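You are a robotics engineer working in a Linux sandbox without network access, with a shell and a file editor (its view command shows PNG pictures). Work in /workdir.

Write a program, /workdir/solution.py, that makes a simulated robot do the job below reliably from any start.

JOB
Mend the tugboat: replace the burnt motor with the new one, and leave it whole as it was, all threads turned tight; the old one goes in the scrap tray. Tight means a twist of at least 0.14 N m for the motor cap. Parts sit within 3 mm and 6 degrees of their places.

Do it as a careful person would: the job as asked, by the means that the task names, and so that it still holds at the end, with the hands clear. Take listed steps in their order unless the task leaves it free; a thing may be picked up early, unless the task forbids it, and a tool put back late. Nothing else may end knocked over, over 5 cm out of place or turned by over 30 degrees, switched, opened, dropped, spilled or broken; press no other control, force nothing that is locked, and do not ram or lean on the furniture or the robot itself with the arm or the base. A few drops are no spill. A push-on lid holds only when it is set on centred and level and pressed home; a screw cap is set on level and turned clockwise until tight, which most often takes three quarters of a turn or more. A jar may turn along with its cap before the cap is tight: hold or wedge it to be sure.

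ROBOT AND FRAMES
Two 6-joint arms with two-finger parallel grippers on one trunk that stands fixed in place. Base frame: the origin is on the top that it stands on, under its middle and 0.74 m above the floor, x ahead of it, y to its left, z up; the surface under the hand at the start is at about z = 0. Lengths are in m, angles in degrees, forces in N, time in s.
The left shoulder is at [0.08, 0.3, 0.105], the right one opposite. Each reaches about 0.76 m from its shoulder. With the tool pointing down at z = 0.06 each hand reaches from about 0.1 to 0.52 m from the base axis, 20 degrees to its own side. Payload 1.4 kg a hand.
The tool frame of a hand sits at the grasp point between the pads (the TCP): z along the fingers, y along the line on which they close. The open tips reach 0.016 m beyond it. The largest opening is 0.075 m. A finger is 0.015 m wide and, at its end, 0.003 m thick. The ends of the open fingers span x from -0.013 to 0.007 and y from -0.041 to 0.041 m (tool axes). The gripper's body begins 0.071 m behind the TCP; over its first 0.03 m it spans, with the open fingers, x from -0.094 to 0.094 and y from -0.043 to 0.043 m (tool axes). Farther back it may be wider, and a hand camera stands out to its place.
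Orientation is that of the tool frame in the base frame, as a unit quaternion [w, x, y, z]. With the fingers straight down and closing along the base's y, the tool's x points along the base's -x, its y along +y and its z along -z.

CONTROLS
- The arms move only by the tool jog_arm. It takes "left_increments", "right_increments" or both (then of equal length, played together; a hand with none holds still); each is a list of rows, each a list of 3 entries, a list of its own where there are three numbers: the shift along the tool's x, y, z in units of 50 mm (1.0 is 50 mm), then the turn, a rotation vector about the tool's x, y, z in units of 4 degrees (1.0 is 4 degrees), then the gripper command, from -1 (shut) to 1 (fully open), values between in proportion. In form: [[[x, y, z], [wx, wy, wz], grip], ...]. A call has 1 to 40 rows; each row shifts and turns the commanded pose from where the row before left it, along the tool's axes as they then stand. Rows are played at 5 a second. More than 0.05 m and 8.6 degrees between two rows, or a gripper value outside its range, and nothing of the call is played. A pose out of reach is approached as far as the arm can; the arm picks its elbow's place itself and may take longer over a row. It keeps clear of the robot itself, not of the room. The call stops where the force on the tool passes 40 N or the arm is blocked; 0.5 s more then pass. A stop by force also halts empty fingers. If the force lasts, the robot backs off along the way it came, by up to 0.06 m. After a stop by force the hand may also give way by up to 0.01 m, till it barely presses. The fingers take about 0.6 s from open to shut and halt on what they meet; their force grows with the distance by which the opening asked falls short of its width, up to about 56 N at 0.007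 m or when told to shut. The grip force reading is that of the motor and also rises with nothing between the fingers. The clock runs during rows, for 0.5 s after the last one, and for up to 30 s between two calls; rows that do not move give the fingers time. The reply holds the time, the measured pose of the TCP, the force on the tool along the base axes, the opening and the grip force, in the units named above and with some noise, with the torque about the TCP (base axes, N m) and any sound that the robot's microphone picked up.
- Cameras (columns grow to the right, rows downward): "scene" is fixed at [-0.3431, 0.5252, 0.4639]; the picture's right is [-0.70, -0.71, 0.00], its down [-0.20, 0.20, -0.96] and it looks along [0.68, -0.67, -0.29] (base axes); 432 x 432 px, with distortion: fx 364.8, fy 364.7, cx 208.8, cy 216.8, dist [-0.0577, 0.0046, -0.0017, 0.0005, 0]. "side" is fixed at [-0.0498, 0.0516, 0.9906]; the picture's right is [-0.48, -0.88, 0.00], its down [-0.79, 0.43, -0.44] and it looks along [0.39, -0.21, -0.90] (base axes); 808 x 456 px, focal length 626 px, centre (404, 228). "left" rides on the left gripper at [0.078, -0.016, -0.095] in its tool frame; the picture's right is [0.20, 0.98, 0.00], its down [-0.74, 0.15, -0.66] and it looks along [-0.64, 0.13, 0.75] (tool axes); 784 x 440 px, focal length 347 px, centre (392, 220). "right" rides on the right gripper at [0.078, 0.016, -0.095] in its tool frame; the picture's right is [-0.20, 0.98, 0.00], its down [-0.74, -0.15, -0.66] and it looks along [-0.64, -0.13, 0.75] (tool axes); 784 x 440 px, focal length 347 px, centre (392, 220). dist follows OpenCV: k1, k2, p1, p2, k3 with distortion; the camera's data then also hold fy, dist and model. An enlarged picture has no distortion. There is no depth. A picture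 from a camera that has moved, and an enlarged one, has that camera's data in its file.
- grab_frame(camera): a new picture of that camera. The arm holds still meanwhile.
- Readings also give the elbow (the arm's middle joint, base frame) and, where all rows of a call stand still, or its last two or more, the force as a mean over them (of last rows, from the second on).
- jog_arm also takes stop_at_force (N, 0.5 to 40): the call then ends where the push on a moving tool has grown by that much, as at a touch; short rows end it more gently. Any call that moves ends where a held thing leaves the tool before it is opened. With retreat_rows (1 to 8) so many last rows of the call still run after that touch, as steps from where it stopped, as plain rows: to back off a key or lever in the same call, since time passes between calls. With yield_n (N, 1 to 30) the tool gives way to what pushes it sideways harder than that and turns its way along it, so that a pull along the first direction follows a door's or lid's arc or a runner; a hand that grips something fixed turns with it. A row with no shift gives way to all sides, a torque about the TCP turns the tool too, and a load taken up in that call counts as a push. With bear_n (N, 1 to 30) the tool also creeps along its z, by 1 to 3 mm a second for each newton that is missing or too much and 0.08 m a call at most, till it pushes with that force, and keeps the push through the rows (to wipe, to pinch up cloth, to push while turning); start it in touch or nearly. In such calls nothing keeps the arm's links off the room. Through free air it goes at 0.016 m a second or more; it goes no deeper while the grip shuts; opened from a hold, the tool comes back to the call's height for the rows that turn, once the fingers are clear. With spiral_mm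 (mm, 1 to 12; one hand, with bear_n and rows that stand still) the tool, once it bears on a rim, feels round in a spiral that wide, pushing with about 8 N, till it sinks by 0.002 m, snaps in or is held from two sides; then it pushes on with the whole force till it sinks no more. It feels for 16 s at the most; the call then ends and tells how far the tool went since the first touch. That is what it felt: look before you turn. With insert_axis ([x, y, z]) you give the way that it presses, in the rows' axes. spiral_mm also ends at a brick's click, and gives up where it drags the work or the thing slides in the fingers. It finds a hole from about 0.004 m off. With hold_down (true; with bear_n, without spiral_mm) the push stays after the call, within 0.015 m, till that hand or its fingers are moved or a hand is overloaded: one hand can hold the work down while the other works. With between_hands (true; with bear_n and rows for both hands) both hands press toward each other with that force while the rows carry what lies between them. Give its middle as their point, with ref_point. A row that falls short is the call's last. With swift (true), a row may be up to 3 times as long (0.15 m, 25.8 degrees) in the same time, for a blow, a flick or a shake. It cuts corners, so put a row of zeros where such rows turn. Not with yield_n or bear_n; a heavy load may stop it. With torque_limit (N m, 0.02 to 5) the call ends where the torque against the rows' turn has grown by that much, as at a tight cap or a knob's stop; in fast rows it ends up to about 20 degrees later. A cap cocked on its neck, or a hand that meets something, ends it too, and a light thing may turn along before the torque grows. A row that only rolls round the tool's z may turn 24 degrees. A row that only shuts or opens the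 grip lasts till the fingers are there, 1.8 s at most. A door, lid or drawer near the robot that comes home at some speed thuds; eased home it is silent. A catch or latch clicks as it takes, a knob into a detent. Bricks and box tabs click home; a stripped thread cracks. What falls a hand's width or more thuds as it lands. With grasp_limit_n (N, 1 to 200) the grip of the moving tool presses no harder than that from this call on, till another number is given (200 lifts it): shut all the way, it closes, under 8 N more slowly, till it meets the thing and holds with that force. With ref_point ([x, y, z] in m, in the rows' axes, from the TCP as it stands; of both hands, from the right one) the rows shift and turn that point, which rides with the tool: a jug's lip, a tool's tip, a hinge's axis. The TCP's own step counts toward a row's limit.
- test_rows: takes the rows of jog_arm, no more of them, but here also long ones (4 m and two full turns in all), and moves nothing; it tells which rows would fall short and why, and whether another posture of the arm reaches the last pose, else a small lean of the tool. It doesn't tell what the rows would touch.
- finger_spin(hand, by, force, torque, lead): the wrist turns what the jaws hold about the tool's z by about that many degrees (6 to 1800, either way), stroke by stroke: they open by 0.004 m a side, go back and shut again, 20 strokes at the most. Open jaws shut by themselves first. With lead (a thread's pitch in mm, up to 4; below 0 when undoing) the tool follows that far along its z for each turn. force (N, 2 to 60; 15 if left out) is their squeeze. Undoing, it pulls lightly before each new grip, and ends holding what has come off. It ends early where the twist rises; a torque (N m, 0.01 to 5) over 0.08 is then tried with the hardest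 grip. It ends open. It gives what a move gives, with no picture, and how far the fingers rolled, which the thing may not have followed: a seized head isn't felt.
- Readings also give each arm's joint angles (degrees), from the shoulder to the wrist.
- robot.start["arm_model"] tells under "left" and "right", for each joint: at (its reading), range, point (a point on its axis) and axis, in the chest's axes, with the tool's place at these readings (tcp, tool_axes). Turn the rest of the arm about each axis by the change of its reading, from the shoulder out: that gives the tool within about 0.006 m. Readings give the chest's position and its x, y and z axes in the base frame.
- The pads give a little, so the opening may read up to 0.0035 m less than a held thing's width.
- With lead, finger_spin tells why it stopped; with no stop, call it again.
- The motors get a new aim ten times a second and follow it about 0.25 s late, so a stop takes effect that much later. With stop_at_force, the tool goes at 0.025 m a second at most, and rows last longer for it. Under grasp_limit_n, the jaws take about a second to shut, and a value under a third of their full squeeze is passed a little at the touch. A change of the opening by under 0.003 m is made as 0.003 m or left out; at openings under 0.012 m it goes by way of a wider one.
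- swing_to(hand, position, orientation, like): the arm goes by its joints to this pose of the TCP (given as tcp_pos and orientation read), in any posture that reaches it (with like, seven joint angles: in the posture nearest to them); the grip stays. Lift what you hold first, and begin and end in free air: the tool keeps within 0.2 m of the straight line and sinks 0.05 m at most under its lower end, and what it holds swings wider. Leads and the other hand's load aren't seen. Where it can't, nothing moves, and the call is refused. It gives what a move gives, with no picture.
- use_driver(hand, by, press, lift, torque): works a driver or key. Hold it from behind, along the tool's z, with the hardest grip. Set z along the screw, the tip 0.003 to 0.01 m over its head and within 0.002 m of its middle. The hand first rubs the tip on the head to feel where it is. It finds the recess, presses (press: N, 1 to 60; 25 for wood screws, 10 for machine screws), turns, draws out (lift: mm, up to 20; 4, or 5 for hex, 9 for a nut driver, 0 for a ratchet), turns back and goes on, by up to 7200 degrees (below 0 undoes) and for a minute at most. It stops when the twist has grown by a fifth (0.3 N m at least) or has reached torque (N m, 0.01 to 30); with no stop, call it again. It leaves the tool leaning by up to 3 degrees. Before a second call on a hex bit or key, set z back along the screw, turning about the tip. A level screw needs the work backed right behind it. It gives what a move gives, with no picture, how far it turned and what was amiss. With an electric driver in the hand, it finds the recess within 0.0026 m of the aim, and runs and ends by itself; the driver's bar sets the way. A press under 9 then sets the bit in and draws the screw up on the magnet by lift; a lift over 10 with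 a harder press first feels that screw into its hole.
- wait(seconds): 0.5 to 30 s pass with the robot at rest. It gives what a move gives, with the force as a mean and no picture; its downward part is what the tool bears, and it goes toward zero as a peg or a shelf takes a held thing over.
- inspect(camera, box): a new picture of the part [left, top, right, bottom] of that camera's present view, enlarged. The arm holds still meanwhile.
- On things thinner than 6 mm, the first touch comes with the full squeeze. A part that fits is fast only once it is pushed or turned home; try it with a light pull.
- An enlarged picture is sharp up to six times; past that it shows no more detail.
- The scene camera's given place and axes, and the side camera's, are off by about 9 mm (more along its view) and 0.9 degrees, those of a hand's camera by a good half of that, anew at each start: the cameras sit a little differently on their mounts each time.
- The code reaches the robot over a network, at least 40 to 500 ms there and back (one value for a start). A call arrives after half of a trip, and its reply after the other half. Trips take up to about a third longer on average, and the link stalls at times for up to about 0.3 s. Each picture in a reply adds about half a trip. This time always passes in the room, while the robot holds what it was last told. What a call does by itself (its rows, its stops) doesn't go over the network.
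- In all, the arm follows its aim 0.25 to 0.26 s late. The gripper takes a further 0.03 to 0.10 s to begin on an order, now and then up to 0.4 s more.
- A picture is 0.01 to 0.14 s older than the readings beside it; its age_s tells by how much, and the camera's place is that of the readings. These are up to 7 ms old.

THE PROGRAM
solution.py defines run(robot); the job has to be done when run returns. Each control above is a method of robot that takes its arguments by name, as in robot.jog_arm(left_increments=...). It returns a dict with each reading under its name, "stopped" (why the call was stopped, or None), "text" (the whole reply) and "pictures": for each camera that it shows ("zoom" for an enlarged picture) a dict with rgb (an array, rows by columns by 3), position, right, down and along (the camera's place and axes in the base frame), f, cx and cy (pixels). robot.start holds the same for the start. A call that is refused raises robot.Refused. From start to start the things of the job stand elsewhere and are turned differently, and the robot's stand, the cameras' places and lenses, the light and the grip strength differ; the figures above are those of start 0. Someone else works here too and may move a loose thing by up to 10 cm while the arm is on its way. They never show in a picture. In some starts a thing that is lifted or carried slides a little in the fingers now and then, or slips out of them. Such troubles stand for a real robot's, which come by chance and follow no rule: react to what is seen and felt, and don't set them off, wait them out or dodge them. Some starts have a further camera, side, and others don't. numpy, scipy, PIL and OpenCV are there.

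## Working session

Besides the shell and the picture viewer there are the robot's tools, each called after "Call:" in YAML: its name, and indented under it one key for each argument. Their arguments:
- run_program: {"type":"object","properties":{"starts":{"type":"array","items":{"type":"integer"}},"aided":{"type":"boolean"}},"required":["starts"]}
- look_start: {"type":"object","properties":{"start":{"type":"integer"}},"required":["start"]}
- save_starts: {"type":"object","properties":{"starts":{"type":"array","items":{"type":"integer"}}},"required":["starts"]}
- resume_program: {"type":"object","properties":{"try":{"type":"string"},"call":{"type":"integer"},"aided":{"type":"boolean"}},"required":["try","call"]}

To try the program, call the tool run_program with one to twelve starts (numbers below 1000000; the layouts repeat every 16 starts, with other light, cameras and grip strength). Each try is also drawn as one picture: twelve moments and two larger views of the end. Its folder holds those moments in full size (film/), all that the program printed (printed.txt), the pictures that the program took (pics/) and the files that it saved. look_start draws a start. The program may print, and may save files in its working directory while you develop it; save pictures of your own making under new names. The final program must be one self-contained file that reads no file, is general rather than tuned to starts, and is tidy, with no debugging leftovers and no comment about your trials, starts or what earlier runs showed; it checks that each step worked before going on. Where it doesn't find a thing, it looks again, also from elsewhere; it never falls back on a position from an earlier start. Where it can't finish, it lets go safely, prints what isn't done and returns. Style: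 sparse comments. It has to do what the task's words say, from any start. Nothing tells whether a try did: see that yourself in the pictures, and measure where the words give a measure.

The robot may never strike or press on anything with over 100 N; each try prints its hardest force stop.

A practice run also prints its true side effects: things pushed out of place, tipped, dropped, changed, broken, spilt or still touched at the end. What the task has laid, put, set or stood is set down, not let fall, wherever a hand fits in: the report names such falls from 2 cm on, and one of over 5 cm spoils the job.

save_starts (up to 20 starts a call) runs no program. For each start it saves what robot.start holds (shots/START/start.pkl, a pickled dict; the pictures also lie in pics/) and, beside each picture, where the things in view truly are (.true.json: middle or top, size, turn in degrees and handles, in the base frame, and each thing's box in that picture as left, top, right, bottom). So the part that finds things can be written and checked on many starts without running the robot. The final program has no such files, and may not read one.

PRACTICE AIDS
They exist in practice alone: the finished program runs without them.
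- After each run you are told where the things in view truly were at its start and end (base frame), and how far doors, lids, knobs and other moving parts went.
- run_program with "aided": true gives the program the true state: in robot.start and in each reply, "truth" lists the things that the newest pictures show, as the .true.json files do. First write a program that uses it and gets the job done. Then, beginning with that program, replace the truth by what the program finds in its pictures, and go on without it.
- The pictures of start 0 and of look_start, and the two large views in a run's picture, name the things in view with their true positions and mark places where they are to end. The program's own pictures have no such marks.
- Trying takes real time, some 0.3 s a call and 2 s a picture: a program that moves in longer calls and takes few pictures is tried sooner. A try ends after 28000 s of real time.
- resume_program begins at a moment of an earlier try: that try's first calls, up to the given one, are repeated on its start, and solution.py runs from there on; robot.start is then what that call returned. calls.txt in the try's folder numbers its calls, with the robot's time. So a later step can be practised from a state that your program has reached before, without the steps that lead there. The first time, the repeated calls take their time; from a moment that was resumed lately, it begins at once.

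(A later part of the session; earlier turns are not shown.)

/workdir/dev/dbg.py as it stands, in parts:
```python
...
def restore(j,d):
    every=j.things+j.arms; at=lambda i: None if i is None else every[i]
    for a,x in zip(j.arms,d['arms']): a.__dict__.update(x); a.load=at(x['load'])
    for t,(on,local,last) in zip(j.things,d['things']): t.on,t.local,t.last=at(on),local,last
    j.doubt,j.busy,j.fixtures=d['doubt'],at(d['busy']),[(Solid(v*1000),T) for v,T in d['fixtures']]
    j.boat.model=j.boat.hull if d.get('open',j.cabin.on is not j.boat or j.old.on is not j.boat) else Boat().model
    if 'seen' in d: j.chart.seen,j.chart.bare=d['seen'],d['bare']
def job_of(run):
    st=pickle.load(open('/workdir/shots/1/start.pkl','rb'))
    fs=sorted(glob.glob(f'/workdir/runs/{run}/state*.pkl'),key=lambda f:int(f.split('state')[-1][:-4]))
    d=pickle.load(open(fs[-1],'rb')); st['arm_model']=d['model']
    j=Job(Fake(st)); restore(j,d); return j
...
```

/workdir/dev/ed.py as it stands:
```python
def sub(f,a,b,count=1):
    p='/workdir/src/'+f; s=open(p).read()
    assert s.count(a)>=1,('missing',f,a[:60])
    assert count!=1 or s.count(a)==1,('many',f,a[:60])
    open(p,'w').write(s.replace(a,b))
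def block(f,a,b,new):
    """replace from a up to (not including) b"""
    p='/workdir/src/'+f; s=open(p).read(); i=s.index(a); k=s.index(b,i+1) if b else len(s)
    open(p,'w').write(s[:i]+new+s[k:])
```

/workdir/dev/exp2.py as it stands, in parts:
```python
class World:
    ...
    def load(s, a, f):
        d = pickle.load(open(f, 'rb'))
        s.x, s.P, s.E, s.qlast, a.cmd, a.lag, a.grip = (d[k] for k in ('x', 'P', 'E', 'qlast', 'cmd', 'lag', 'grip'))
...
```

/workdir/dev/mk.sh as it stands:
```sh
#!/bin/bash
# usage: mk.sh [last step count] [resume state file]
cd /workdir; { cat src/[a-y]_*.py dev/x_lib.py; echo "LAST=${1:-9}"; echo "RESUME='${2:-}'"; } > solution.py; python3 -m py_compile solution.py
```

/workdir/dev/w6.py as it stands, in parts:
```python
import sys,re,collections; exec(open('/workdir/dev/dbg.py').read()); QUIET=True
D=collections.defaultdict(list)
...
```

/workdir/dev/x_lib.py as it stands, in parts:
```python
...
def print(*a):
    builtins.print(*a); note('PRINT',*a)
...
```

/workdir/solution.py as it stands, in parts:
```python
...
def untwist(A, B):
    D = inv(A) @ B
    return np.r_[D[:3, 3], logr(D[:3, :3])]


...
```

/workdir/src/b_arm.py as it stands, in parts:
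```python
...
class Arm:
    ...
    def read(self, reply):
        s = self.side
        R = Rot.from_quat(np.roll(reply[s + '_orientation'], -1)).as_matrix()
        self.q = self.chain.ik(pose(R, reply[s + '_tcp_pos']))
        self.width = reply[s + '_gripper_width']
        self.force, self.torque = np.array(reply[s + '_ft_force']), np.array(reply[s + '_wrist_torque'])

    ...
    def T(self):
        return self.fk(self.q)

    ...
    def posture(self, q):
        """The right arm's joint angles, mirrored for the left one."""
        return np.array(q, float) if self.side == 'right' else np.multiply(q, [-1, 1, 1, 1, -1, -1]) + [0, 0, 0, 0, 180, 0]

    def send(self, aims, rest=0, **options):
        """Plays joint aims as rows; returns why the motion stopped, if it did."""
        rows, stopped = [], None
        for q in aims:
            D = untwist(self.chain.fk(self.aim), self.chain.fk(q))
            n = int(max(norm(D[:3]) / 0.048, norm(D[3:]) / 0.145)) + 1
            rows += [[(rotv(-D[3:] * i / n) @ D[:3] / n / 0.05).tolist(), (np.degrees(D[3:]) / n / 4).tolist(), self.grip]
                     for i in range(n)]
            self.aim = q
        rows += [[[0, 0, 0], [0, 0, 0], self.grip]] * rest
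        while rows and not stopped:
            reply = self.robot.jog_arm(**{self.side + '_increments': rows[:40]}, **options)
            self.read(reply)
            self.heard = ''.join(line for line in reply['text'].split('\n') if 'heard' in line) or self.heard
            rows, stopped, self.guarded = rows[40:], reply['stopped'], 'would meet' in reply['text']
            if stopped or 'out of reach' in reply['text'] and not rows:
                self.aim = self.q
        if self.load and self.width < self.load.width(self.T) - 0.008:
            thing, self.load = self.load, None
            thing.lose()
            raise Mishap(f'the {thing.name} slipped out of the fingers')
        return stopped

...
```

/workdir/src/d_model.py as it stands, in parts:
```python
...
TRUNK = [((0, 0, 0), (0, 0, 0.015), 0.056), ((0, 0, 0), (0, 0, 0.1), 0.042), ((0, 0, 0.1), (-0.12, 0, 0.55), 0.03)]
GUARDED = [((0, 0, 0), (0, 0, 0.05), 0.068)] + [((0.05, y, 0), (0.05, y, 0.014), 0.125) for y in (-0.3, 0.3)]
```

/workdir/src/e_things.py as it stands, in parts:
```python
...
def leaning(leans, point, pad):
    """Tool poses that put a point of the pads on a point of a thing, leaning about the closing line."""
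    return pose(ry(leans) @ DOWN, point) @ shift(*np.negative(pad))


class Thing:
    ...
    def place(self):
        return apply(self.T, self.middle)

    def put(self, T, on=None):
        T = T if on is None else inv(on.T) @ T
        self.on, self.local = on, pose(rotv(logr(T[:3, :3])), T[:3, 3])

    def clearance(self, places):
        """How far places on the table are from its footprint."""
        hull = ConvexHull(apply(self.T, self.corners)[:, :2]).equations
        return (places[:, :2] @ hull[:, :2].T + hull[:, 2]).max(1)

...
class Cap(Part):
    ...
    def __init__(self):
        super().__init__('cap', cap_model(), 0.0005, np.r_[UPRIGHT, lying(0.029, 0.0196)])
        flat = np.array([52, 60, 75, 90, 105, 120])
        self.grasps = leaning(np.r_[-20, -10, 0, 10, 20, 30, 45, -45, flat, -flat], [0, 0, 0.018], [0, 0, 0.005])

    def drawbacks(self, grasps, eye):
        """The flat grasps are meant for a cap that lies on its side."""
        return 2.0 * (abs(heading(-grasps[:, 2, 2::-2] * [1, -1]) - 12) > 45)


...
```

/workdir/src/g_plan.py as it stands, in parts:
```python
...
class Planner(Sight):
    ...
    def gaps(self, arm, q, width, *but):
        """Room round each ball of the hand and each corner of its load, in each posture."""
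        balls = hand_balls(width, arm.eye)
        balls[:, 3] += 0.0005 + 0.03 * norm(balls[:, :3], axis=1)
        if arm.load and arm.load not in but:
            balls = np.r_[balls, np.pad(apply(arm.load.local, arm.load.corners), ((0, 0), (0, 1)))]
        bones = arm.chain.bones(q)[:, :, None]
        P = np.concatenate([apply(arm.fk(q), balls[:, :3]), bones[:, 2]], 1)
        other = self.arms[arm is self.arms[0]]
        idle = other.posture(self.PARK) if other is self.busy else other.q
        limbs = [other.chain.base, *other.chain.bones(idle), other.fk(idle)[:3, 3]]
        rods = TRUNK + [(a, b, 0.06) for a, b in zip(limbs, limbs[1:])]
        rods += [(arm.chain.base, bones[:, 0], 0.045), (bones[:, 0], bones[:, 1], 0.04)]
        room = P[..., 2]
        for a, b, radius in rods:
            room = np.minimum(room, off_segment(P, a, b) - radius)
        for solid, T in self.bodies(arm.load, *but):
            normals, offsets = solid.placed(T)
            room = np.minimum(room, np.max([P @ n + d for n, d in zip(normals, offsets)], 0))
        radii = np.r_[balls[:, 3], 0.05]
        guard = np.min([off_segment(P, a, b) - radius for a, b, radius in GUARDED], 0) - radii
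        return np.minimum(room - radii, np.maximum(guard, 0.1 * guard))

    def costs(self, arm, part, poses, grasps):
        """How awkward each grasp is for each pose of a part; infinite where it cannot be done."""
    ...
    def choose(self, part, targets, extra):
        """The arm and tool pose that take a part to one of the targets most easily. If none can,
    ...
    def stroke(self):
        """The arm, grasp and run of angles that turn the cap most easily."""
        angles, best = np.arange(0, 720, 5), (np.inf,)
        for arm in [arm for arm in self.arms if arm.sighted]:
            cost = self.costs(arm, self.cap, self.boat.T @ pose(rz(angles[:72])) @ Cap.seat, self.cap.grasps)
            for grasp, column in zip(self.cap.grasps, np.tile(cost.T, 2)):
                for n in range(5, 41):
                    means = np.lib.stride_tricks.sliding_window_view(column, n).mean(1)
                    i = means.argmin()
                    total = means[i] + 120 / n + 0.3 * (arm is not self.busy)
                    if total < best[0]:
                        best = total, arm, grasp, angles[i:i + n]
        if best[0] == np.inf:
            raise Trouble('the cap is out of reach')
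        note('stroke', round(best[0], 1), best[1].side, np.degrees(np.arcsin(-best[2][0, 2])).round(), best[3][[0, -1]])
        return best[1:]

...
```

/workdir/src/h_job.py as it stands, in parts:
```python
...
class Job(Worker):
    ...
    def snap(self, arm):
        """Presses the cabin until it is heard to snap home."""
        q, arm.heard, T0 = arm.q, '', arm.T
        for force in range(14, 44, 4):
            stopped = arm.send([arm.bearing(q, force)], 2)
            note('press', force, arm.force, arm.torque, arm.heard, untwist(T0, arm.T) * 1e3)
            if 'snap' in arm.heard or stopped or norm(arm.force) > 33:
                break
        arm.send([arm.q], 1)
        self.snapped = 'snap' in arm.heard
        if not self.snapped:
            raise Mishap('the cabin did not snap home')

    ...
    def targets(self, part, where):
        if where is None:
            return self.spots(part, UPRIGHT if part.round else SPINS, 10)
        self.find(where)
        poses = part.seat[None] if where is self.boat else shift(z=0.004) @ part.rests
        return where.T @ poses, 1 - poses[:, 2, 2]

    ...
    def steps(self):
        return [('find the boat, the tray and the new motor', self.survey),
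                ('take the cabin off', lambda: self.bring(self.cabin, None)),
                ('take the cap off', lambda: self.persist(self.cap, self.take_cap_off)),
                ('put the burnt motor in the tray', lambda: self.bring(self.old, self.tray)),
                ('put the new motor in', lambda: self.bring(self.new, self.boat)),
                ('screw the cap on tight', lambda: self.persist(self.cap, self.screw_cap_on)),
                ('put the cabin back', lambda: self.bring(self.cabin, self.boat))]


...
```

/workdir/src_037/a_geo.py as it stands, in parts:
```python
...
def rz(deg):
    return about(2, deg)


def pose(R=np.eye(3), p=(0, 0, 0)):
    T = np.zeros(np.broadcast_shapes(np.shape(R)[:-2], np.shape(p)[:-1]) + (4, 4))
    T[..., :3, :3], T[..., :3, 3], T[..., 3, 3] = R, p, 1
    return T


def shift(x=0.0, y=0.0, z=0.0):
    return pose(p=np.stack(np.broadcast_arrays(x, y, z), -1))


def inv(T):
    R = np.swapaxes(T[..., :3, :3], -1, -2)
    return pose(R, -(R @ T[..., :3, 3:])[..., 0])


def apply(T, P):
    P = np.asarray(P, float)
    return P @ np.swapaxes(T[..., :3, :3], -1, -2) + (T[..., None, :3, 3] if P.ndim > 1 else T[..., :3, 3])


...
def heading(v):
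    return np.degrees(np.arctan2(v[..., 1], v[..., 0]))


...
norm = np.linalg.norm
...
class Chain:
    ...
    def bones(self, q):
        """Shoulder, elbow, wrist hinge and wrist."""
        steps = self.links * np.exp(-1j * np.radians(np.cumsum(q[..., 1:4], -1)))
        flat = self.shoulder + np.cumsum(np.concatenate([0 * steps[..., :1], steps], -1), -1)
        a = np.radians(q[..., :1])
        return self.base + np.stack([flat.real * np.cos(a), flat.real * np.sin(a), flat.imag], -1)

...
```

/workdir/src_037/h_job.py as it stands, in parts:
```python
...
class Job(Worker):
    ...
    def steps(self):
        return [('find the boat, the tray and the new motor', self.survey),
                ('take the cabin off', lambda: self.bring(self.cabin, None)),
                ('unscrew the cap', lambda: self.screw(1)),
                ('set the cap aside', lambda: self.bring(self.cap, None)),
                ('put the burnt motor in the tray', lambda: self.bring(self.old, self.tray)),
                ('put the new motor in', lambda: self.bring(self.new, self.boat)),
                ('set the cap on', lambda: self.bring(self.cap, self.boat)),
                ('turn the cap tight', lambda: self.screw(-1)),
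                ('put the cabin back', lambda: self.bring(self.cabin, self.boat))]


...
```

```bash
cd /workdir; python3 - <<'E'
exec(open('dev/ed.py').read())
block('b_arm.py','        while rows and not stopped:','        if self.load and self.width','''        while rows and not stopped:
            reply = self.robot.jog_arm(**{self.side + '_increments': rows[:40]}, **options)
            self.read(reply)
            rows, stopped, told = rows[40:], reply['stopped'], told + reply['text']
        self.heard = ''.join(line for line in told.split('\\n') if 'heard' in line) or self.heard
        self.guarded = 'would meet' in told
        if stopped or 'out of reach' in told:
            self.aim = self.q
''')
sub('b_arm.py','rows, stopped = [], None',"rows, stopped, told = [], None, ''")
sub('e_things.py','''        flat = np.array([52, 60, 75, 90, 105, 120])
        self.grasps = leaning(np.r_[-20, -10, 0, 10, 20, 30, 45, -45, flat, -flat]''','''        flat = np.array([50, 60, 75, 90, 105, 120])
        self.grasps = leaning(np.r_[-20, -10, 0, 10, 20, 30, 45, flat, -flat]''')
sub('e_things.py','return 2.0 * (abs(heading(-grasps[:, 2, 2::-2] * [1, -1]) - 12) > 45)','return 2.0 * (grasps[:, 2, 2] > -0.67)')
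sub('g_plan.py','''        rods = TRUNK + [(a, b, 0.06) for a, b in zip(limbs, limbs[1:])]
        rods += [(arm.chain.base, bones[:, 0], 0.045), (bones[:, 0], bones[:, 1], 0.04)]
''','''        rods = TRUNK + [(arm.chain.base, bones[:, 0], 0.045), (bones[:, 0], bones[:, 1], 0.04)]
        guarded = GUARDED + [(a, b, 0.095) for a, b in zip(limbs, limbs[1:])]
''')
sub('g_plan.py','for a, b, radius in GUARDED], 0) - radii','for a, b, radius in guarded], 0) - radii')
sub('g_plan.py','''            cost = self.costs(arm, self.cap, self.boat.T @ pose(rz(angles[:72])) @ Cap.seat, self.cap.grasps)
            for grasp, column in zip(self.cap.grasps, np.tile(cost.T, 2)):''','''            cost = self.costs(arm, self.cap, self.boat.T @ pose(rz(angles[:72])) @ Cap.seat, self.cap.grasps[:7])
            for grasp, column in zip(self.cap.grasps, np.tile(cost.T, 2)):''')
E
cat > dev/w7.py <<'E'
# coverage: can a part that was moved by up to 10 cm still be taken?
import sys; exec(open('/workdir/dev/dbg.py').read()); 
LOG=[]
def note(*a,keep=None):
    if a and a[0]=='choose': LOG.append(a)
rng=np.random.default_rng(1); N=int(sys.argv[1])
for run in sys.argv[2:]:
    j=job_of(run); S={}
    for f in glob.glob(f'/workdir/runs/{run}/state*.pkl'):
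        d=pickle.load(open(f,'rb')); S[d['step']]=d
    for name,step in (('new','put the new motor in'),('cap','set the cap on'),('cabin','put the cabin back')):
        d=S.get(step) or S.get('screw the cap on tight')
        if not d: continue
        restore(j,d); part=getattr(j,name); T0=part.T; out=[]; bad=[]
        for a in j.arms: a.q=a.posture(j.PARK)
        while len(out)<N:
            a=rng.uniform(0,6.28); r=rng.uniform(0.04,0.1); T=shift(r*np.cos(a),r*np.sin(a))@T0@pose(rz(rng.uniform(-30,30) if name=='cabin' else 0)); part.put(T)
            P=apply(T,part.corners); 
            if min(t.clearance(P).min() for t in j.things if t is not part and t.on is None)<0.012: continue
            if min(np.max(apply(inv(j.boat.T@F),P*[1,1,0]+[0,0,0.005])@s.planes[:,:3].T+s.planes[:,3],1).min() for s,F in j.fixtures[:1]+j.fixtures[4:])<0.024: continue
            if min(norm(P[:,:2]-c,axis=1).min()-r for c,r in (((0,0),0.056),((0.05,0.3),0.1),((0.05,-0.3),0.1)))<0.012: continue
            try: j.choose(part,*j.targets(part,j.boat)); out.append(LOG[-1][5])
            except Trouble: out.append(99); bad.append((part.place[:2]*1e3).round().astype(int).tolist())
        print(run,name,(T0[:2,3]*1e3).round(),'boat',(j.boat.T[:2,3]*1e3).round(),'median',np.median(out),'>10:',sum(o>10 for o in out),'none',len(bad),bad[:4],flush=True)
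E
(python3 dev/w7.py 12 037_start64 034_start49 037_start66 033_start35 037_start68 034_start53 033_start38 > /tmp/w7a.txt &  python3 dev/w7.py 12 033_start39 034_start56 037_start73 034_start58 037_start75 037_start76 037_start77 037_start78 > /tmp/w7b.txt; wait); cat /tmp/w7a.txt /tmp/w7b.txt
```

```text
037_start64 new [318.  -6.] boat [ 293. -158.] median 5.55 >10: 0 none 0 []
037_start64 cap [ 144. -103.] boat [ 294. -158.] median 2.2 >10: 0 none 0 []
037_start64 cabin [ 343. -349.] boat [ 294. -159.] median 0.9 >10: 0 none 0 []
034_start49 new [152.   9.] boat [ 296. -112.] median 12.35 >10: 12 none 0 []
034_start49 cap [306.  61.] boat [ 297. -112.] median 1.75 >10: 0 none 0 []
034_start49 cabin [ 321. -292.] boat [ 297. -112.] median 0.9 >10: 0 none 0 []
037_start66 new [ 79. 110.] boat [222. 135.] median 2.95 >10: 1 none 0 []
037_start66 cap [382.  11.] boat [222. 136.] median 1.55 >10: 0 none 0 []
037_start66 cabin [192. -15.] boat [222. 136.] median 2.55 >10: 0 none 0 []
033_start35 new [321.  26.] boat [392.  87.] median 1.1 >10: 0 none 0 []
033_start35 cap [451. 290.] boat [392.  87.] median 1.35 >10: 0 none 0 []
037_start68 new [159. 205.] boat [386. -15.] median 2.0 >10: 0 none 0 []
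037_start68 cap [248.  66.] boat [386. -14.] median 1.6 >10: 0 none 0 []
037_start68 cabin [356. 168.] boat [386. -14.] median 1.3 >10: 0 none 0 []
034_start53 new [137.  98.] boat [367.  36.] median 2.05 >10: 0 none 0 []
034_start53 cap [310. 241.] boat [367.  36.] median 1.4 >10: 0 none 0 []
034_start53 cabin [236.  -8.] boat [367.  36.] median 2.05 >10: 0 none 0 []
033_start38 new [318. 182.] boat [307. -10.] median 1.3 >10: 0 none 0 []
033_start38 cap [155.  85.] boat [307. -10.] median 2.45 >10: 0 none 0 []
033_start38 cabin [183. -60.] boat [307. -10.] median 2.45 >10: 0 none 0 []
033_start39 new [381.  20.] boat [305.  35.] median 9.75 >10: 0 none 0 []
033_start39 cap [296. 223.] boat [304.  36.] median 1.4 >10: 0 none 0 []
033_start39 cabin [185. -17.] boat [305.  36.] median 2.7 >10: 1 none 0 []
034_start56 new [72.  1.] boat [236.  38.] median 3.3 >10: 2 none 0 []
034_start56 cap [272. 243.] boat [237.  39.] median 1.7 >10: 0 none 0 []
034_start56 cabin [119.  98.] boat [237.  39.] median 9.7 >10: 5 none 2 [[54, 86], [23, 118]]
037_start73 new [281. 136.] boat [352.  44.] median 1.05 >10: 0 none 0 []
037_start73 cap [317. 244.] boat [352.  43.] median 1.4 >10: 0 none 0 []
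037_start73 cabin [209. -28.] boat [352.  43.] median 2.3499999999999996 >10: 0 none 0 []
034_start58 new [354. 170.] boat [348.  39.] median 2.9 >10: 0 none 0 []
034_start58 cap [195. 132.] boat [348.  39.] median 1.75 >10: 0 none 0 []
034_start58 cabin [230. -12.] boat [349.  40.] median 2.0 >10: 0 none 0 []
037_start75 new [376. 160.] boat [398. -15.] median 1.3 >10: 0 none 0 []
037_start75 cap [250.  57.] boat [398. -15.] median 2.05 >10: 0 none 0 []
037_start75 cabin [264. -80.] boat [398. -16.] median 1.3 >10: 0 none 0 []
037_start76 new [218.  14.] boat [399.  98.] median 1.1 >10: 0 none 0 []
037_start76 cap [257. 174.] boat [399.  98.] median 1.5 >10: 0 none 0 []
037_start76 cabin [373. 278.] boat [399.  98.] median 1.0 >10: 0 none 0 []
037_start77 new [311. 111.] boat [389.  86.] median 4.75 >10: 0 none 0 []
037_start77 cap [331. 287.] boat [388.  86.] median 1.3 >10: 0 none 0 []
037_start77 cabin [439. 267.] boat [389.  86.] median 1.0 >10: 0 none 0 []
037_start78 new [ 221. -144.] boat [ 290. -109.] median 8.95 >10: 1 none 0 []
037_start78 cap [ 354. -305.] boat [ 291. -108.] median 1.35 >10: 0 none 0 []
037_start78 cabin [342.  70.] boat [ 291. -108.] median 1.65 >10: 0 none 0 []
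```

```bash
cd /workdir; python3 - <<'E'
exec(open('dev/ed.py').read())
sub('h_job.py',"q, arm.heard, T0 = arm.q, '', arm.T","q, arm.heard = arm.q, ''")
sub('h_job.py',", arm.heard, untwist(T0, arm.T) * 1e3)",", arm.heard)")
E
cat > dev/final.sh <<'E'
#!/bin/bash
cd /workdir; cat src/[a-y]_*.py | grep -vE '^\s*note\(' > solution.py; python3 -m py_compile solution.py; grep -n "note\b\|open(" solution.py; wc -l solution.py; awk 'length>130' solution.py
E
chmod +x dev/final.sh; dev/final.sh; python3 -m pyflakes solution.py 2>&1 | head; dev/mk.sh
```

```text
1486 solution.py
python3.13: No module named pyflakes
```

Call:
run_program:
  starts: [80,81,83,85,86,87,88,90,95,98]
  aided: true

```text
start 80: the program ran to its end; ended at 743 s after 388 calls; force stops 0; side effects: none; picture: runs/040_start80/film.png
truly, at the start (base frame, m): new motor middle [0.337, 0.005, 0.012], turned -49.0 degrees; boat cabin middle [0.297, -0.16, 0.08], turned -90.0 degrees; scrap tray top [0.227, -0.345, 0.004], turned -90.0 degrees; push pin middle [0.357, 0.285, 0.017], turned -90.0 degrees; push pin middle [0.357, 0.231, 0.017], turned -90.0 degrees; drive link middle [0.324, 0.286, 0.017], turned -90.0 degrees; link stand middle [0.337, 0.258, 0.009], turned -90.0 degrees; drive link middle [0.324, 0.232, 0.017], turned -90.0 degrees; leaflet middle [0.507, -0.14, 0.133], turned -86.0 degrees; leaflet middle [0.531, 0.43, 0.133], turned -90.0 degrees; drive motor middle [0.244, 0.29, 0.008], turned -84.0 degrees; scrap tray middle [0.227, -0.345, 0.011], turned -90.0 degrees; drive cover middle [0.167, 0.28, 0.006], turned -94.0 degrees; motor stand middle [0.177, 0.0, 0.006], turned -90.0 degrees
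truly, at the end (base frame, m): new motor middle [0.297, -0.16, 0.063], turned 154.0 degrees; motor cap middle [0.297, -0.16, 0.071], turned -10.0 degrees; boat cabin middle [0.297, -0.16, 0.08], turned -90.0 degrees; burnt motor middle [0.229, -0.344, 0.022], turned -90.0 degrees; scrap tray top [0.227, -0.345, 0.004], turned -90.0 degrees; drive motor middle [0.244, 0.29, 0.008], turned -84.0 degrees; drive cover middle [0.167, 0.28, 0.006], turned -94.0 degrees; scrap tray middle [0.227, -0.345, 0.011], turned -90.0 degrees; drive motor middle [0.244, 0.23, 0.008], turned -94.0 degrees; drive link middle [0.324, 0.286, 0.017], turned -90.0 degrees; drive link middle [0.324, 0.232, 0.017], turned -90.0 degrees; push pin middle [0.357, 0.285, 0.017], turned -90.0 degrees; link stand middle [0.337, 0.258, 0.009], turned -90.0 degrees; push pin middle [0.357, 0.231, 0.017], turned -90.0 degrees; leaflet middle [0.507, -0.14, 0.133], turned -86.0 degrees; leaflet middle [0.531, 0.43, 0.133], turned -90.0 degrees
The tugboat is mended.

start 81: the program ran to its end; ended at 737 s after 393 calls; force stops 0; side effects: none; picture: runs/040_start81/film.png
truly, at the start (base frame, m): new motor middle [0.138, -0.001, 0.012], turned -52.0 degrees; boat cabin middle [0.297, -0.11, 0.08], turned -90.0 degrees; scrap tray top [0.194, -0.107, 0.004], turned 93.0 degrees; push pin middle [0.357, 0.281, 0.017], turned -90.0 degrees; push pin middle [0.357, 0.335, 0.017], turned -90.0 degrees; drive link middle [0.324, 0.282, 0.017], turned -90.0 degrees; link stand middle [0.337, 0.308, 0.009], turned -90.0 degrees; drive link middle [0.324, 0.336, 0.017], turned -90.0 degrees; drive motor middle [0.244, 0.28, 0.008], turned -94.0 degrees; drive motor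 middle [0.244, 0.34, 0.008], turned -84.0 degrees; leaflet middle [0.531, 0.48, 0.133], turned -90.0 degrees; drive cover middle [0.167, 0.33, 0.006], turned -94.0 degrees; drive cover middle [0.167, 0.24, 0.006], turned -87.0 degrees; scrap tray middle [0.194, -0.107, 0.011], turned 93.0 degrees; leaflet middle [0.516, -0.015, 0.133], turned -92.0 degrees; motor stand middle [0.177, 0.05, 0.006], turned -90.0 degrees
truly, at the end (base frame, m): new motor middle [0.297, -0.11, 0.063], turned 32.0 degrees; motor cap middle [0.297, -0.11, 0.071], turned -47.0 degrees; boat cabin middle [0.297, -0.11, 0.08], turned -90.0 degrees; burnt motor middle [0.196, -0.1, 0.022], turned -28.0 degrees; scrap tray top [0.194, -0.106, 0.004], turned 93.0 degrees; drive motor middle [0.244, 0.28, 0.008], turned -94.0 degrees; drive motor middle [0.244, 0.34, 0.008], turned -84.0 degrees; drive cover middle [0.167, 0.33, 0.006], turned -94.0 degrees; drive cover middle [0.167, 0.24, 0.006], turned -87.0 degrees; drive link middle [0.324, 0.282, 0.017], turned -90.0 degrees; drive link middle [0.324, 0.336, 0.017], turned -90.0 degrees; push pin middle [0.357, 0.281, 0.017], turned -90.0 degrees; link stand middle [0.337, 0.308, 0.009], turned -90.0 degrees; scrap tray middle [0.194, -0.106, 0.011], turned 93.0 degrees; motor stand middle [0.177, 0.05, 0.006], turned -90.0 degrees; leaflet middle [0.531, 0.48, 0.133], turned -90.0 degrees
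The tugboat is mended.

start 83: the program ran to its end; ended at 761 s after 370 calls; force stops 0; side effects: none; picture: runs/040_start83/film.png
truly, at the start (base frame, m): new motor middle [0.328, 0.027, 0.018], turned -168.0 degrees; boat cabin middle [0.397, 0.09, 0.08], turned -90.0 degrees; scrap tray top [0.327, -0.095, 0.004], turned -90.0 degrees; motor stand middle [0.277, 0.25, 0.006], turned -90.0 degrees; drive link middle [0.424, 0.482, 0.017], turned -90.0 degrees; push pin middle [0.457, 0.481, 0.017], turned -90.0 degrees; drive motor middle [0.344, 0.48, 0.008], turned -94.0 degrees; drive cover middle [0.267, 0.44, 0.006], turned -87.0 degrees; scrap tray middle [0.327, -0.095, 0.011], turned -90.0 degrees; link stand middle [0.437, 0.508, 0.009], turned -90.0 degrees; drive link middle [0.424, 0.536, 0.017], turned -90.0 degrees; push pin middle [0.457, 0.535, 0.017], turned -90.0 degrees; drive motor middle [0.344, 0.54, 0.008], turned -84.0 degrees; drive cover middle [0.267, 0.53, 0.006], turned -94.0 degrees; leaflet middle [0.599, 0.0, 0.133], turned -92.0 degrees; leaflet middle [0.631, 0.68, 0.133], turned -90.0 degrees
truly, at the end (base frame, m): new motor middle [0.397, 0.09, 0.063], turned -170.0 degrees; motor cap middle [0.397, 0.09, 0.071], turned 8.0 degrees; boat cabin middle [0.397, 0.09, 0.08], turned -89.0 degrees; burnt motor middle [0.324, -0.1, 0.022], turned -150.0 degrees; scrap tray top [0.327, -0.095, 0.004], turned -90.0 degrees; motor stand middle [0.277, 0.25, 0.006], turned -90.0 degrees; drive cover middle [0.267, 0.44, 0.006], turned -87.0 degrees; drive motor middle [0.344, 0.48, 0.008], turned -94.0 degrees; scrap tray middle [0.327, -0.095, 0.011], turned -90.0 degrees; drive cover middle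 [0.267, 0.53, 0.006], turned -94.0 degrees; drive link middle [0.424, 0.482, 0.017], turned -90.0 degrees; drive motor middle [0.344, 0.54, 0.008], turned -84.0 degrees; push pin middle [0.457, 0.481, 0.017], turned -90.0 degrees; link stand middle [0.437, 0.508, 0.009], turned -90.0 degrees; drive link middle [0.424, 0.536, 0.017], turned -90.0 degrees
The tugboat is mended.

start 85: the program ran to its end; ended at 858 s after 405 calls; force stops 0; side effects: none; picture: runs/040_start85/film.png
truly, at the start (base frame, m): new motor middle [0.116, 0.103, 0.018], turned 30.0 degrees; boat cabin middle [0.347, 0.04, 0.08], turned -90.0 degrees; scrap tray top [0.277, -0.145, 0.004], turned -90.0 degrees; push pin middle [0.407, 0.431, 0.017], turned -90.0 degrees; drive link middle [0.374, 0.432, 0.017], turned -90.0 degrees; link stand middle [0.387, 0.458, 0.009], turned -90.0 degrees; drive motor middle [0.294, 0.43, 0.008], turned -94.0 degrees; push pin middle [0.407, 0.485, 0.017], turned -90.0 degrees; leaflet middle [0.536, 0.119, 0.133], turned -81.0 degrees; drive link middle [0.374, 0.486, 0.017], turned -90.0 degrees; scrap tray middle [0.277, -0.145, 0.011], turned -90.0 degrees; motor stand middle [0.227, 0.2, 0.006], turned -90.0 degrees; drive cover middle [0.217, 0.39, 0.006], turned -87.0 degrees; drive motor middle [0.294, 0.49, 0.008], turned -84.0 degrees; drive cover middle [0.217, 0.48, 0.006], turned -94.0 degrees; leaflet middle [0.581, 0.63, 0.133], turned -90.0 degrees
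truly, at the end (base frame, m): new motor middle [0.347, 0.04, 0.063], turned 78.0 degrees; motor cap middle [0.347, 0.04, 0.071], turned -57.0 degrees; boat cabin middle [0.347, 0.04, 0.08], turned -90.0 degrees; burnt motor middle [0.282, -0.144, 0.022], turned -150.0 degrees; scrap tray top [0.277, -0.145, 0.004], turned -90.0 degrees; drive cover middle [0.217, 0.39, 0.006], turned -87.0 degrees; motor stand middle [0.227, 0.2, 0.006], turned -90.0 degrees; drive motor middle [0.294, 0.43, 0.008], turned -94.0 degrees; scrap tray middle [0.277, -0.145, 0.011], turned -90.0 degrees; drive cover middle [0.217, 0.48, 0.006], turned -94.0 degrees; link stand middle [0.387, 0.458, 0.009], turned -90.0 degrees; leaflet middle [0.536, 0.119, 0.133], turned -81.0 degrees
Trying again: the cap is not where it was.
The tugboat is mended.

start 86: the program ran to its end; ended at 755 s after 454 calls; force stops 0; side effects: none; picture: runs/040_start86/film.png
truly, at the start (base frame, m): new motor middle [0.307, 0.181, 0.018], turned 24.0 degrees; boat cabin middle [0.297, -0.01, 0.08], turned -90.0 degrees; scrap tray top [0.227, -0.195, 0.004], turned -90.0 degrees; push pin middle [0.357, 0.381, 0.017], turned -90.0 degrees; scrap tray middle [0.227, -0.195, 0.011], turned -90.0 degrees; link stand middle [0.337, 0.408, 0.009], turned -90.0 degrees; push pin middle [0.357, 0.435, 0.017], turned -90.0 degrees; drive link middle [0.324, 0.436, 0.017], turned -90.0 degrees; leaflet middle [0.482, -0.136, 0.133], turned -100.0 degrees; drive motor middle [0.244, 0.44, 0.008], turned -84.0 degrees; drive cover middle [0.167, 0.34, 0.006], turned -87.0 degrees; motor stand middle [0.177, 0.15, 0.006], turned -90.0 degrees; leaflet middle [0.531, 0.58,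 0.133], turned -90.0 degrees
truly, at the end (base frame, m): new motor middle [0.297, -0.01, 0.063], turned 9.0 degrees; motor cap middle [0.297, -0.01, 0.071], turned -62.0 degrees; boat cabin middle [0.297, -0.01, 0.08], turned -90.0 degrees; scrap tray top [0.227, -0.195, 0.004], turned -90.0 degrees; drive cover middle [0.167, 0.34, 0.006], turned -87.0 degrees; scrap tray middle [0.227, -0.195, 0.011], turned -90.0 degrees; drive motor middle [0.244, 0.44, 0.008], turned -84.0 degrees; push pin middle [0.357, 0.381, 0.017], turned -90.0 degrees; motor stand middle [0.177, 0.15, 0.006], turned -90.0 degrees; link stand middle [0.337, 0.408, 0.009], turned -90.0 degrees; leaflet middle [0.482, -0.136, 0.133], turned -100.0 degrees; leaflet middle [0.531, 0.58, 0.133], turned -90.0 degrees
The tugboat is mended.

start 87: the program ran to its end; ended at 833 s after 462 calls; force stops 0; side effects: none; picture: runs/040_start87/film.png
truly, at the start (base frame, m): new motor middle [0.391, 0.028, 0.012], turned 91.0 degrees; boat cabin middle [0.297, 0.04, 0.08], turned -90.0 degrees; scrap tray top [0.227, -0.145, 0.004], turned -90.0 degrees; push pin middle [0.357, 0.431, 0.017], turned -90.0 degrees; drive link middle [0.324, 0.432, 0.017], turned -90.0 degrees; link stand middle [0.337, 0.458, 0.009], turned -90.0 degrees; push pin middle [0.357, 0.485, 0.017], turned -90.0 degrees; drive link middle [0.324, 0.486, 0.017], turned -90.0 degrees; drive motor middle [0.244, 0.43, 0.008], turned -94.0 degrees; scrap tray middle [0.227, -0.145, 0.011], turned -90.0 degrees; leaflet middle [0.508, 0.057, 0.133], turned -94.0 degrees; motor stand middle [0.177, 0.2, 0.006], turned -90.0 degrees; drive motor middle [0.244, 0.49, 0.008], turned -84.0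 degrees; drive cover middle [0.167, 0.39, 0.006], turned -87.0 degrees; leaflet middle [0.531, 0.63, 0.133], turned -90.0 degrees
truly, at the end (base frame, m): new motor middle [0.297, 0.04, 0.063], turned -156.0 degrees; motor cap middle [0.297, 0.04, 0.071], turned -72.0 degrees; boat cabin middle [0.297, 0.04, 0.08], turned -90.0 degrees; burnt motor middle [0.228, -0.145, 0.022], turned -167.0 degrees; scrap tray top [0.228, -0.144, 0.004], turned -90.0 degrees; drive cover middle [0.167, 0.39, 0.006], turned -87.0 degrees; motor stand middle [0.177, 0.2, 0.006], turned -90.0 degrees; drive motor middle [0.244, 0.43, 0.008], turned -94.0 degrees; drive link middle [0.324, 0.432, 0.017], turned -90.0 degrees; scrap tray middle [0.228, -0.144, 0.011], turned -90.0 degrees; push pin middle [0.357, 0.431, 0.017], turned -90.0 degrees; drive motor middle [0.244, 0.49, 0.008], turned -84.0 degrees; link stand middle [0.337, 0.458, 0.009], turned -90.0 degrees; drive link middle [0.324, 0.486, 0.017], turned -90.0 degrees; leaflet middle [0.511, 0.057, 0.133], turned -93.0 degrees
Trying again: the cap would not go in.
The tugboat is mended.

start 88: the program ran to its end; ended at 770 s after 464 calls; force stops 0; side effects: none; picture: runs/040_start88/film.png
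truly, at the start (base frame, m): new motor middle [0.082, 0.009, 0.018], turned 37.0 degrees; boat cabin middle [0.247, 0.04, 0.08], turned -90.0 degrees; scrap tray top [0.177, -0.145, 0.004], turned -90.0 degrees; push pin middle [0.307, 0.431, 0.017], turned -90.0 degrees; drive link middle [0.274, 0.432, 0.017], turned -90.0 degrees; link stand middle [0.287, 0.458, 0.009], turned -90.0 degrees; drive link middle [0.274, 0.486, 0.017], turned -90.0 degrees; drive motor middle [0.194, 0.43, 0.008], turned -94.0 degrees; scrap tray middle [0.177, -0.145, 0.011], turned -90.0 degrees; leaflet middle [0.485, -0.01, 0.133], turned -87.0 degrees; drive motor middle [0.194, 0.49, 0.008], turned -84.0 degrees; motor stand middle [0.127, 0.2, 0.006], turned -90.0 degrees; drive cover middle [0.117, 0.39, 0.006], turned -87.0 degrees; leaflet middle [0.481, 0.63, 0.133], turned -90.0 degrees; drive cover middle [0.117, 0.48, 0.006], turned -94.0 degrees
truly, at the end (base frame, m): new motor middle [0.247, 0.04, 0.063], turned 6.0 degrees; motor cap middle [0.247, 0.04, 0.071], turned -23.0 degrees; boat cabin middle [0.247, 0.04, 0.08], turned -90.0 degrees; burnt motor middle [0.176, -0.146, 0.022], turned -91.0 degrees; scrap tray top [0.177, -0.145, 0.004], turned -90.0 degrees; drive link middle [0.274, 0.432, 0.017], turned -90.0 degrees; drive motor middle [0.194, 0.43, 0.008], turned -94.0 degrees; drive cover middle [0.117, 0.39, 0.006], turned -87.0 degrees; push pin middle [0.307, 0.431, 0.017], turned -90.0 degrees; motor stand middle [0.127, 0.2, 0.006], turned -90.0 degrees; scrap tray middle [0.177, -0.145, 0.011], turned -90.0 degrees; link stand middle [0.287, 0.458, 0.009], turned -90.0 degrees; drive link middle [0.274, 0.486, 0.017], turned -90.0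 degrees; drive motor middle [0.194, 0.49, 0.008], turned -84.0 degrees; drive cover middle [0.117, 0.48, 0.006], turned -94.0 degrees; leaflet middle [0.485, -0.01, 0.133], turned -87.0 degrees
Trying again: the cabin is not where it was.
The tugboat is mended.

start 90: the program ran to its end; ended at 909 s after 614 calls; force stops 0; side effects: none; picture: runs/040_start90/film.png
truly, at the start (base frame, m): new motor middle [0.355, 0.186, 0.012], turned 174.0 degrees; boat cabin middle [0.347, 0.04, 0.08], turned -90.0 degrees; scrap tray top [0.277, -0.145, 0.004], turned -90.0 degrees; push pin middle [0.407, 0.431, 0.017], turned -90.0 degrees; drive link middle [0.374, 0.432, 0.017], turned -90.0 degrees; link stand middle [0.387, 0.458, 0.009], turned -90.0 degrees; leaflet middle [0.53, 0.133, 0.133], turned -90.0 degrees; drive motor middle [0.294, 0.43, 0.008], turned -94.0 degrees; push pin middle [0.407, 0.485, 0.017], turned -90.0 degrees; drive link middle [0.374, 0.486, 0.017], turned -90.0 degrees; scrap tray middle [0.277, -0.145, 0.011], turned -90.0 degrees; motor stand middle [0.227, 0.2, 0.006], turned -90.0 degrees; drive cover middle [0.217, 0.39, 0.006], turned -87.0 degrees; drive motor middle [0.294, 0.49, 0.008], turned -84.0 degrees; leaflet middle [0.581, 0.63, 0.133], turned -90.0 degrees
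truly, at the end (base frame, m): new motor middle [0.347, 0.04, 0.063], turned 95.0 degrees; motor cap middle [0.347, 0.04, 0.071], turned -37.0 degrees; boat cabin middle [0.347, 0.04, 0.08], turned -90.0 degrees; burnt motor middle [0.284, -0.145, 0.022], turned -149.0 degrees; scrap tray top [0.277, -0.145, 0.004], turned -90.0 degrees; drive cover middle [0.217, 0.39, 0.006], turned -87.0 degrees; motor stand middle [0.227, 0.2, 0.006], turned -90.0 degrees; drive motor middle [0.294, 0.43, 0.008], turned -94.0 degrees; scrap tray middle [0.277, -0.145, 0.011], turned -90.0 degrees; drive link middle [0.374, 0.432, 0.017], turned -90.0 degrees; push pin middle [0.407, 0.431, 0.017], turned -90.0 degrees; drive link middle [0.374, 0.486, 0.017], turned -90.0 degrees; link stand middle [0.387, 0.458, 0.009], turned -90.0 degrees; leaflet middle [0.53, 0.133, 0.133], turned -90.0 degrees
Trying again: the new motor is not where it was.
Trying again: the new motor is not where it was.
The tugboat is mended.

start 95: the program ran to its end; ended at 744 s after 472 calls; force stops 0; side effects: none; picture: runs/040_start95/film.png
truly, at the start (base frame, m): new motor middle [0.281, 0.055, 0.018], turned -50.0 degrees; boat cabin middle [0.397, 0.09, 0.08], turned -90.0 degrees; scrap tray top [0.327, -0.095, 0.004], turned -90.0 degrees; motor stand middle [0.277, 0.25, 0.006], turned -90.0 degrees; drive link middle [0.424, 0.482, 0.017], turned -90.0 degrees; push pin middle [0.457, 0.481, 0.017], turned -90.0 degrees; drive motor middle [0.344, 0.48, 0.008], turned -94.0 degrees; scrap tray middle [0.327, -0.095, 0.011], turned -90.0 degrees; link stand middle [0.437, 0.508, 0.009], turned -90.0 degrees; drive link middle [0.424, 0.536, 0.017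], turned -90.0 degrees; push pin middle [0.457, 0.535, 0.017], turned -90.0 degrees; leaflet middle [0.615, -0.048, 0.133], turned -91.0 degrees; leaflet middle [0.631, 0.68, 0.133], turned -90.0 degrees
truly, at the end (base frame, m): new motor middle [0.397, 0.09, 0.063], turned -54.0 degrees; motor cap middle [0.397, 0.09, 0.071], turned 10.0 degrees; boat cabin middle [0.397, 0.09, 0.08], turned -90.0 degrees; burnt motor middle [0.329, -0.101, 0.022], turned -136.0 degrees; scrap tray top [0.327, -0.095, 0.004], turned -90.0 degrees; motor stand middle [0.277, 0.25, 0.006], turned -90.0 degrees; scrap tray middle [0.327, -0.095, 0.011], turned -90.0 degrees
Trying again: the boat could not be made out.
Trying again: the boat could not be made out.
Trying again: the boat could not be made out.
Trying again: the boat could not be made out.
The tugboat is mended.

start 98: the program ran to its end; ended at 488 s after 265 calls; force stops 0; side effects: none; picture: runs/040_start98/film.png
truly, at the start (base frame, m): new motor middle [0.073, 0.104, 0.018], turned 86.0 degrees; boat cabin middle [0.217, 0.132, 0.08], turned -45.0 degrees; scrap tray top [0.298, -0.048, 0.004], turned -45.0 degrees; leaflet middle [0.394, 0.235, 0.133], turned -57.0 degrees; scrap tray middle [0.298, -0.048, 0.011], turned -45.0 degrees
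truly, at the end (base frame, m): new motor middle [0.297, -0.051, 0.022], turned 115.0 degrees; motor cap middle [0.36, 0.041, 0.015], turned -54.0 degrees; boat cabin middle [0.181, -0.008, 0.036], turned -42.0 degrees; burnt motor middle [-0.009, 0.38, 0.012], turned -46.0 degrees; scrap tray top [0.298, -0.048, 0.004], turned -45.0 degrees; leaflet middle [0.394, 0.235, 0.133], turned -57.0 degrees; motor stand middle [0.019, 0.161, 0.006], turned -45.0 degrees; scrap tray middle [0.298, -0.048, 0.011], turned -45.0 degrees; drive link middle [-0.041, 0.429, 0.017], turned -45.0 degrees; link stand middle [-0.05, 0.456, 0.009], turned -45.0 degrees; drive motor middle [-0.096, 0.371, 0.008], turned -49.0 degrees; drive link middle [-0.079, 0.467, 0.017], turned -45.0 degrees; drive cover middle [-0.123, 0.287, 0.006], turned -42.0 degrees; drive motor middle [-0.138, 0.413, 0.008], turned -39.0 degrees
Trying again: the burnt motor slipped out of the fingers.
Trying again: the new motor is not where it was.
Stopped: the new motor was not found. Not done: put the new motor in; screw the cap on tight; put the cabin back.
```

```bash
cd /workdir; ls; ls runs | tail -20; wc -l src/*; cat dev/o.sh; cat dev/mk.sh; cat dev/final.sh
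```

```text
__pycache__
dev
mont.py
pics
runs
shots
solution.py
src
src_031
src_033
src_037
src_old
start0
037_start77
037_start78
038_start15
038_start19
038_start22
038_start5
039_start10
039_start15
039_start22
039_start5
040_start80
040_start81
040_start83
040_start85
040_start86
040_start87
040_start88
040_start90
040_start95
040_start98
  167 src/a_geo.py
  116 src/b_arm.py
  193 src/c_vis.py
  111 src/d_model.py
  129 src/e_things.py
  262 src/f_sight.py
  167 src/g_plan.py
  367 src/h_job.py
 1512 total
#!/bin/bash
# o.sh run [grep pattern]
sed -E 's/array\(//g; s/\]\)/]/g; s/ +/ /g; s/\[ /[/g; s/np.float[0-9]*//g' /workdir/runs/$1/out.txt | grep -E "${2:-.}" | cut -c1-${W:-190}
#!/bin/bash
# usage: mk.sh [last step count] [resume state file]
cd /workdir; { cat src/[a-y]_*.py dev/x_lib.py; echo "LAST=${1:-9}"; echo "RESUME='${2:-}'"; } > solution.py; python3 -m py_compile solution.py
#!/bin/bash
cd /workdir; cat src/[a-y]_*.py | grep -vE '^\s*note\(' > solution.py; python3 -m py_compile solution.py; grep -n "note\b\|open(" solution.py; wc -l solution.py; awk 'length>130' solution.py
```

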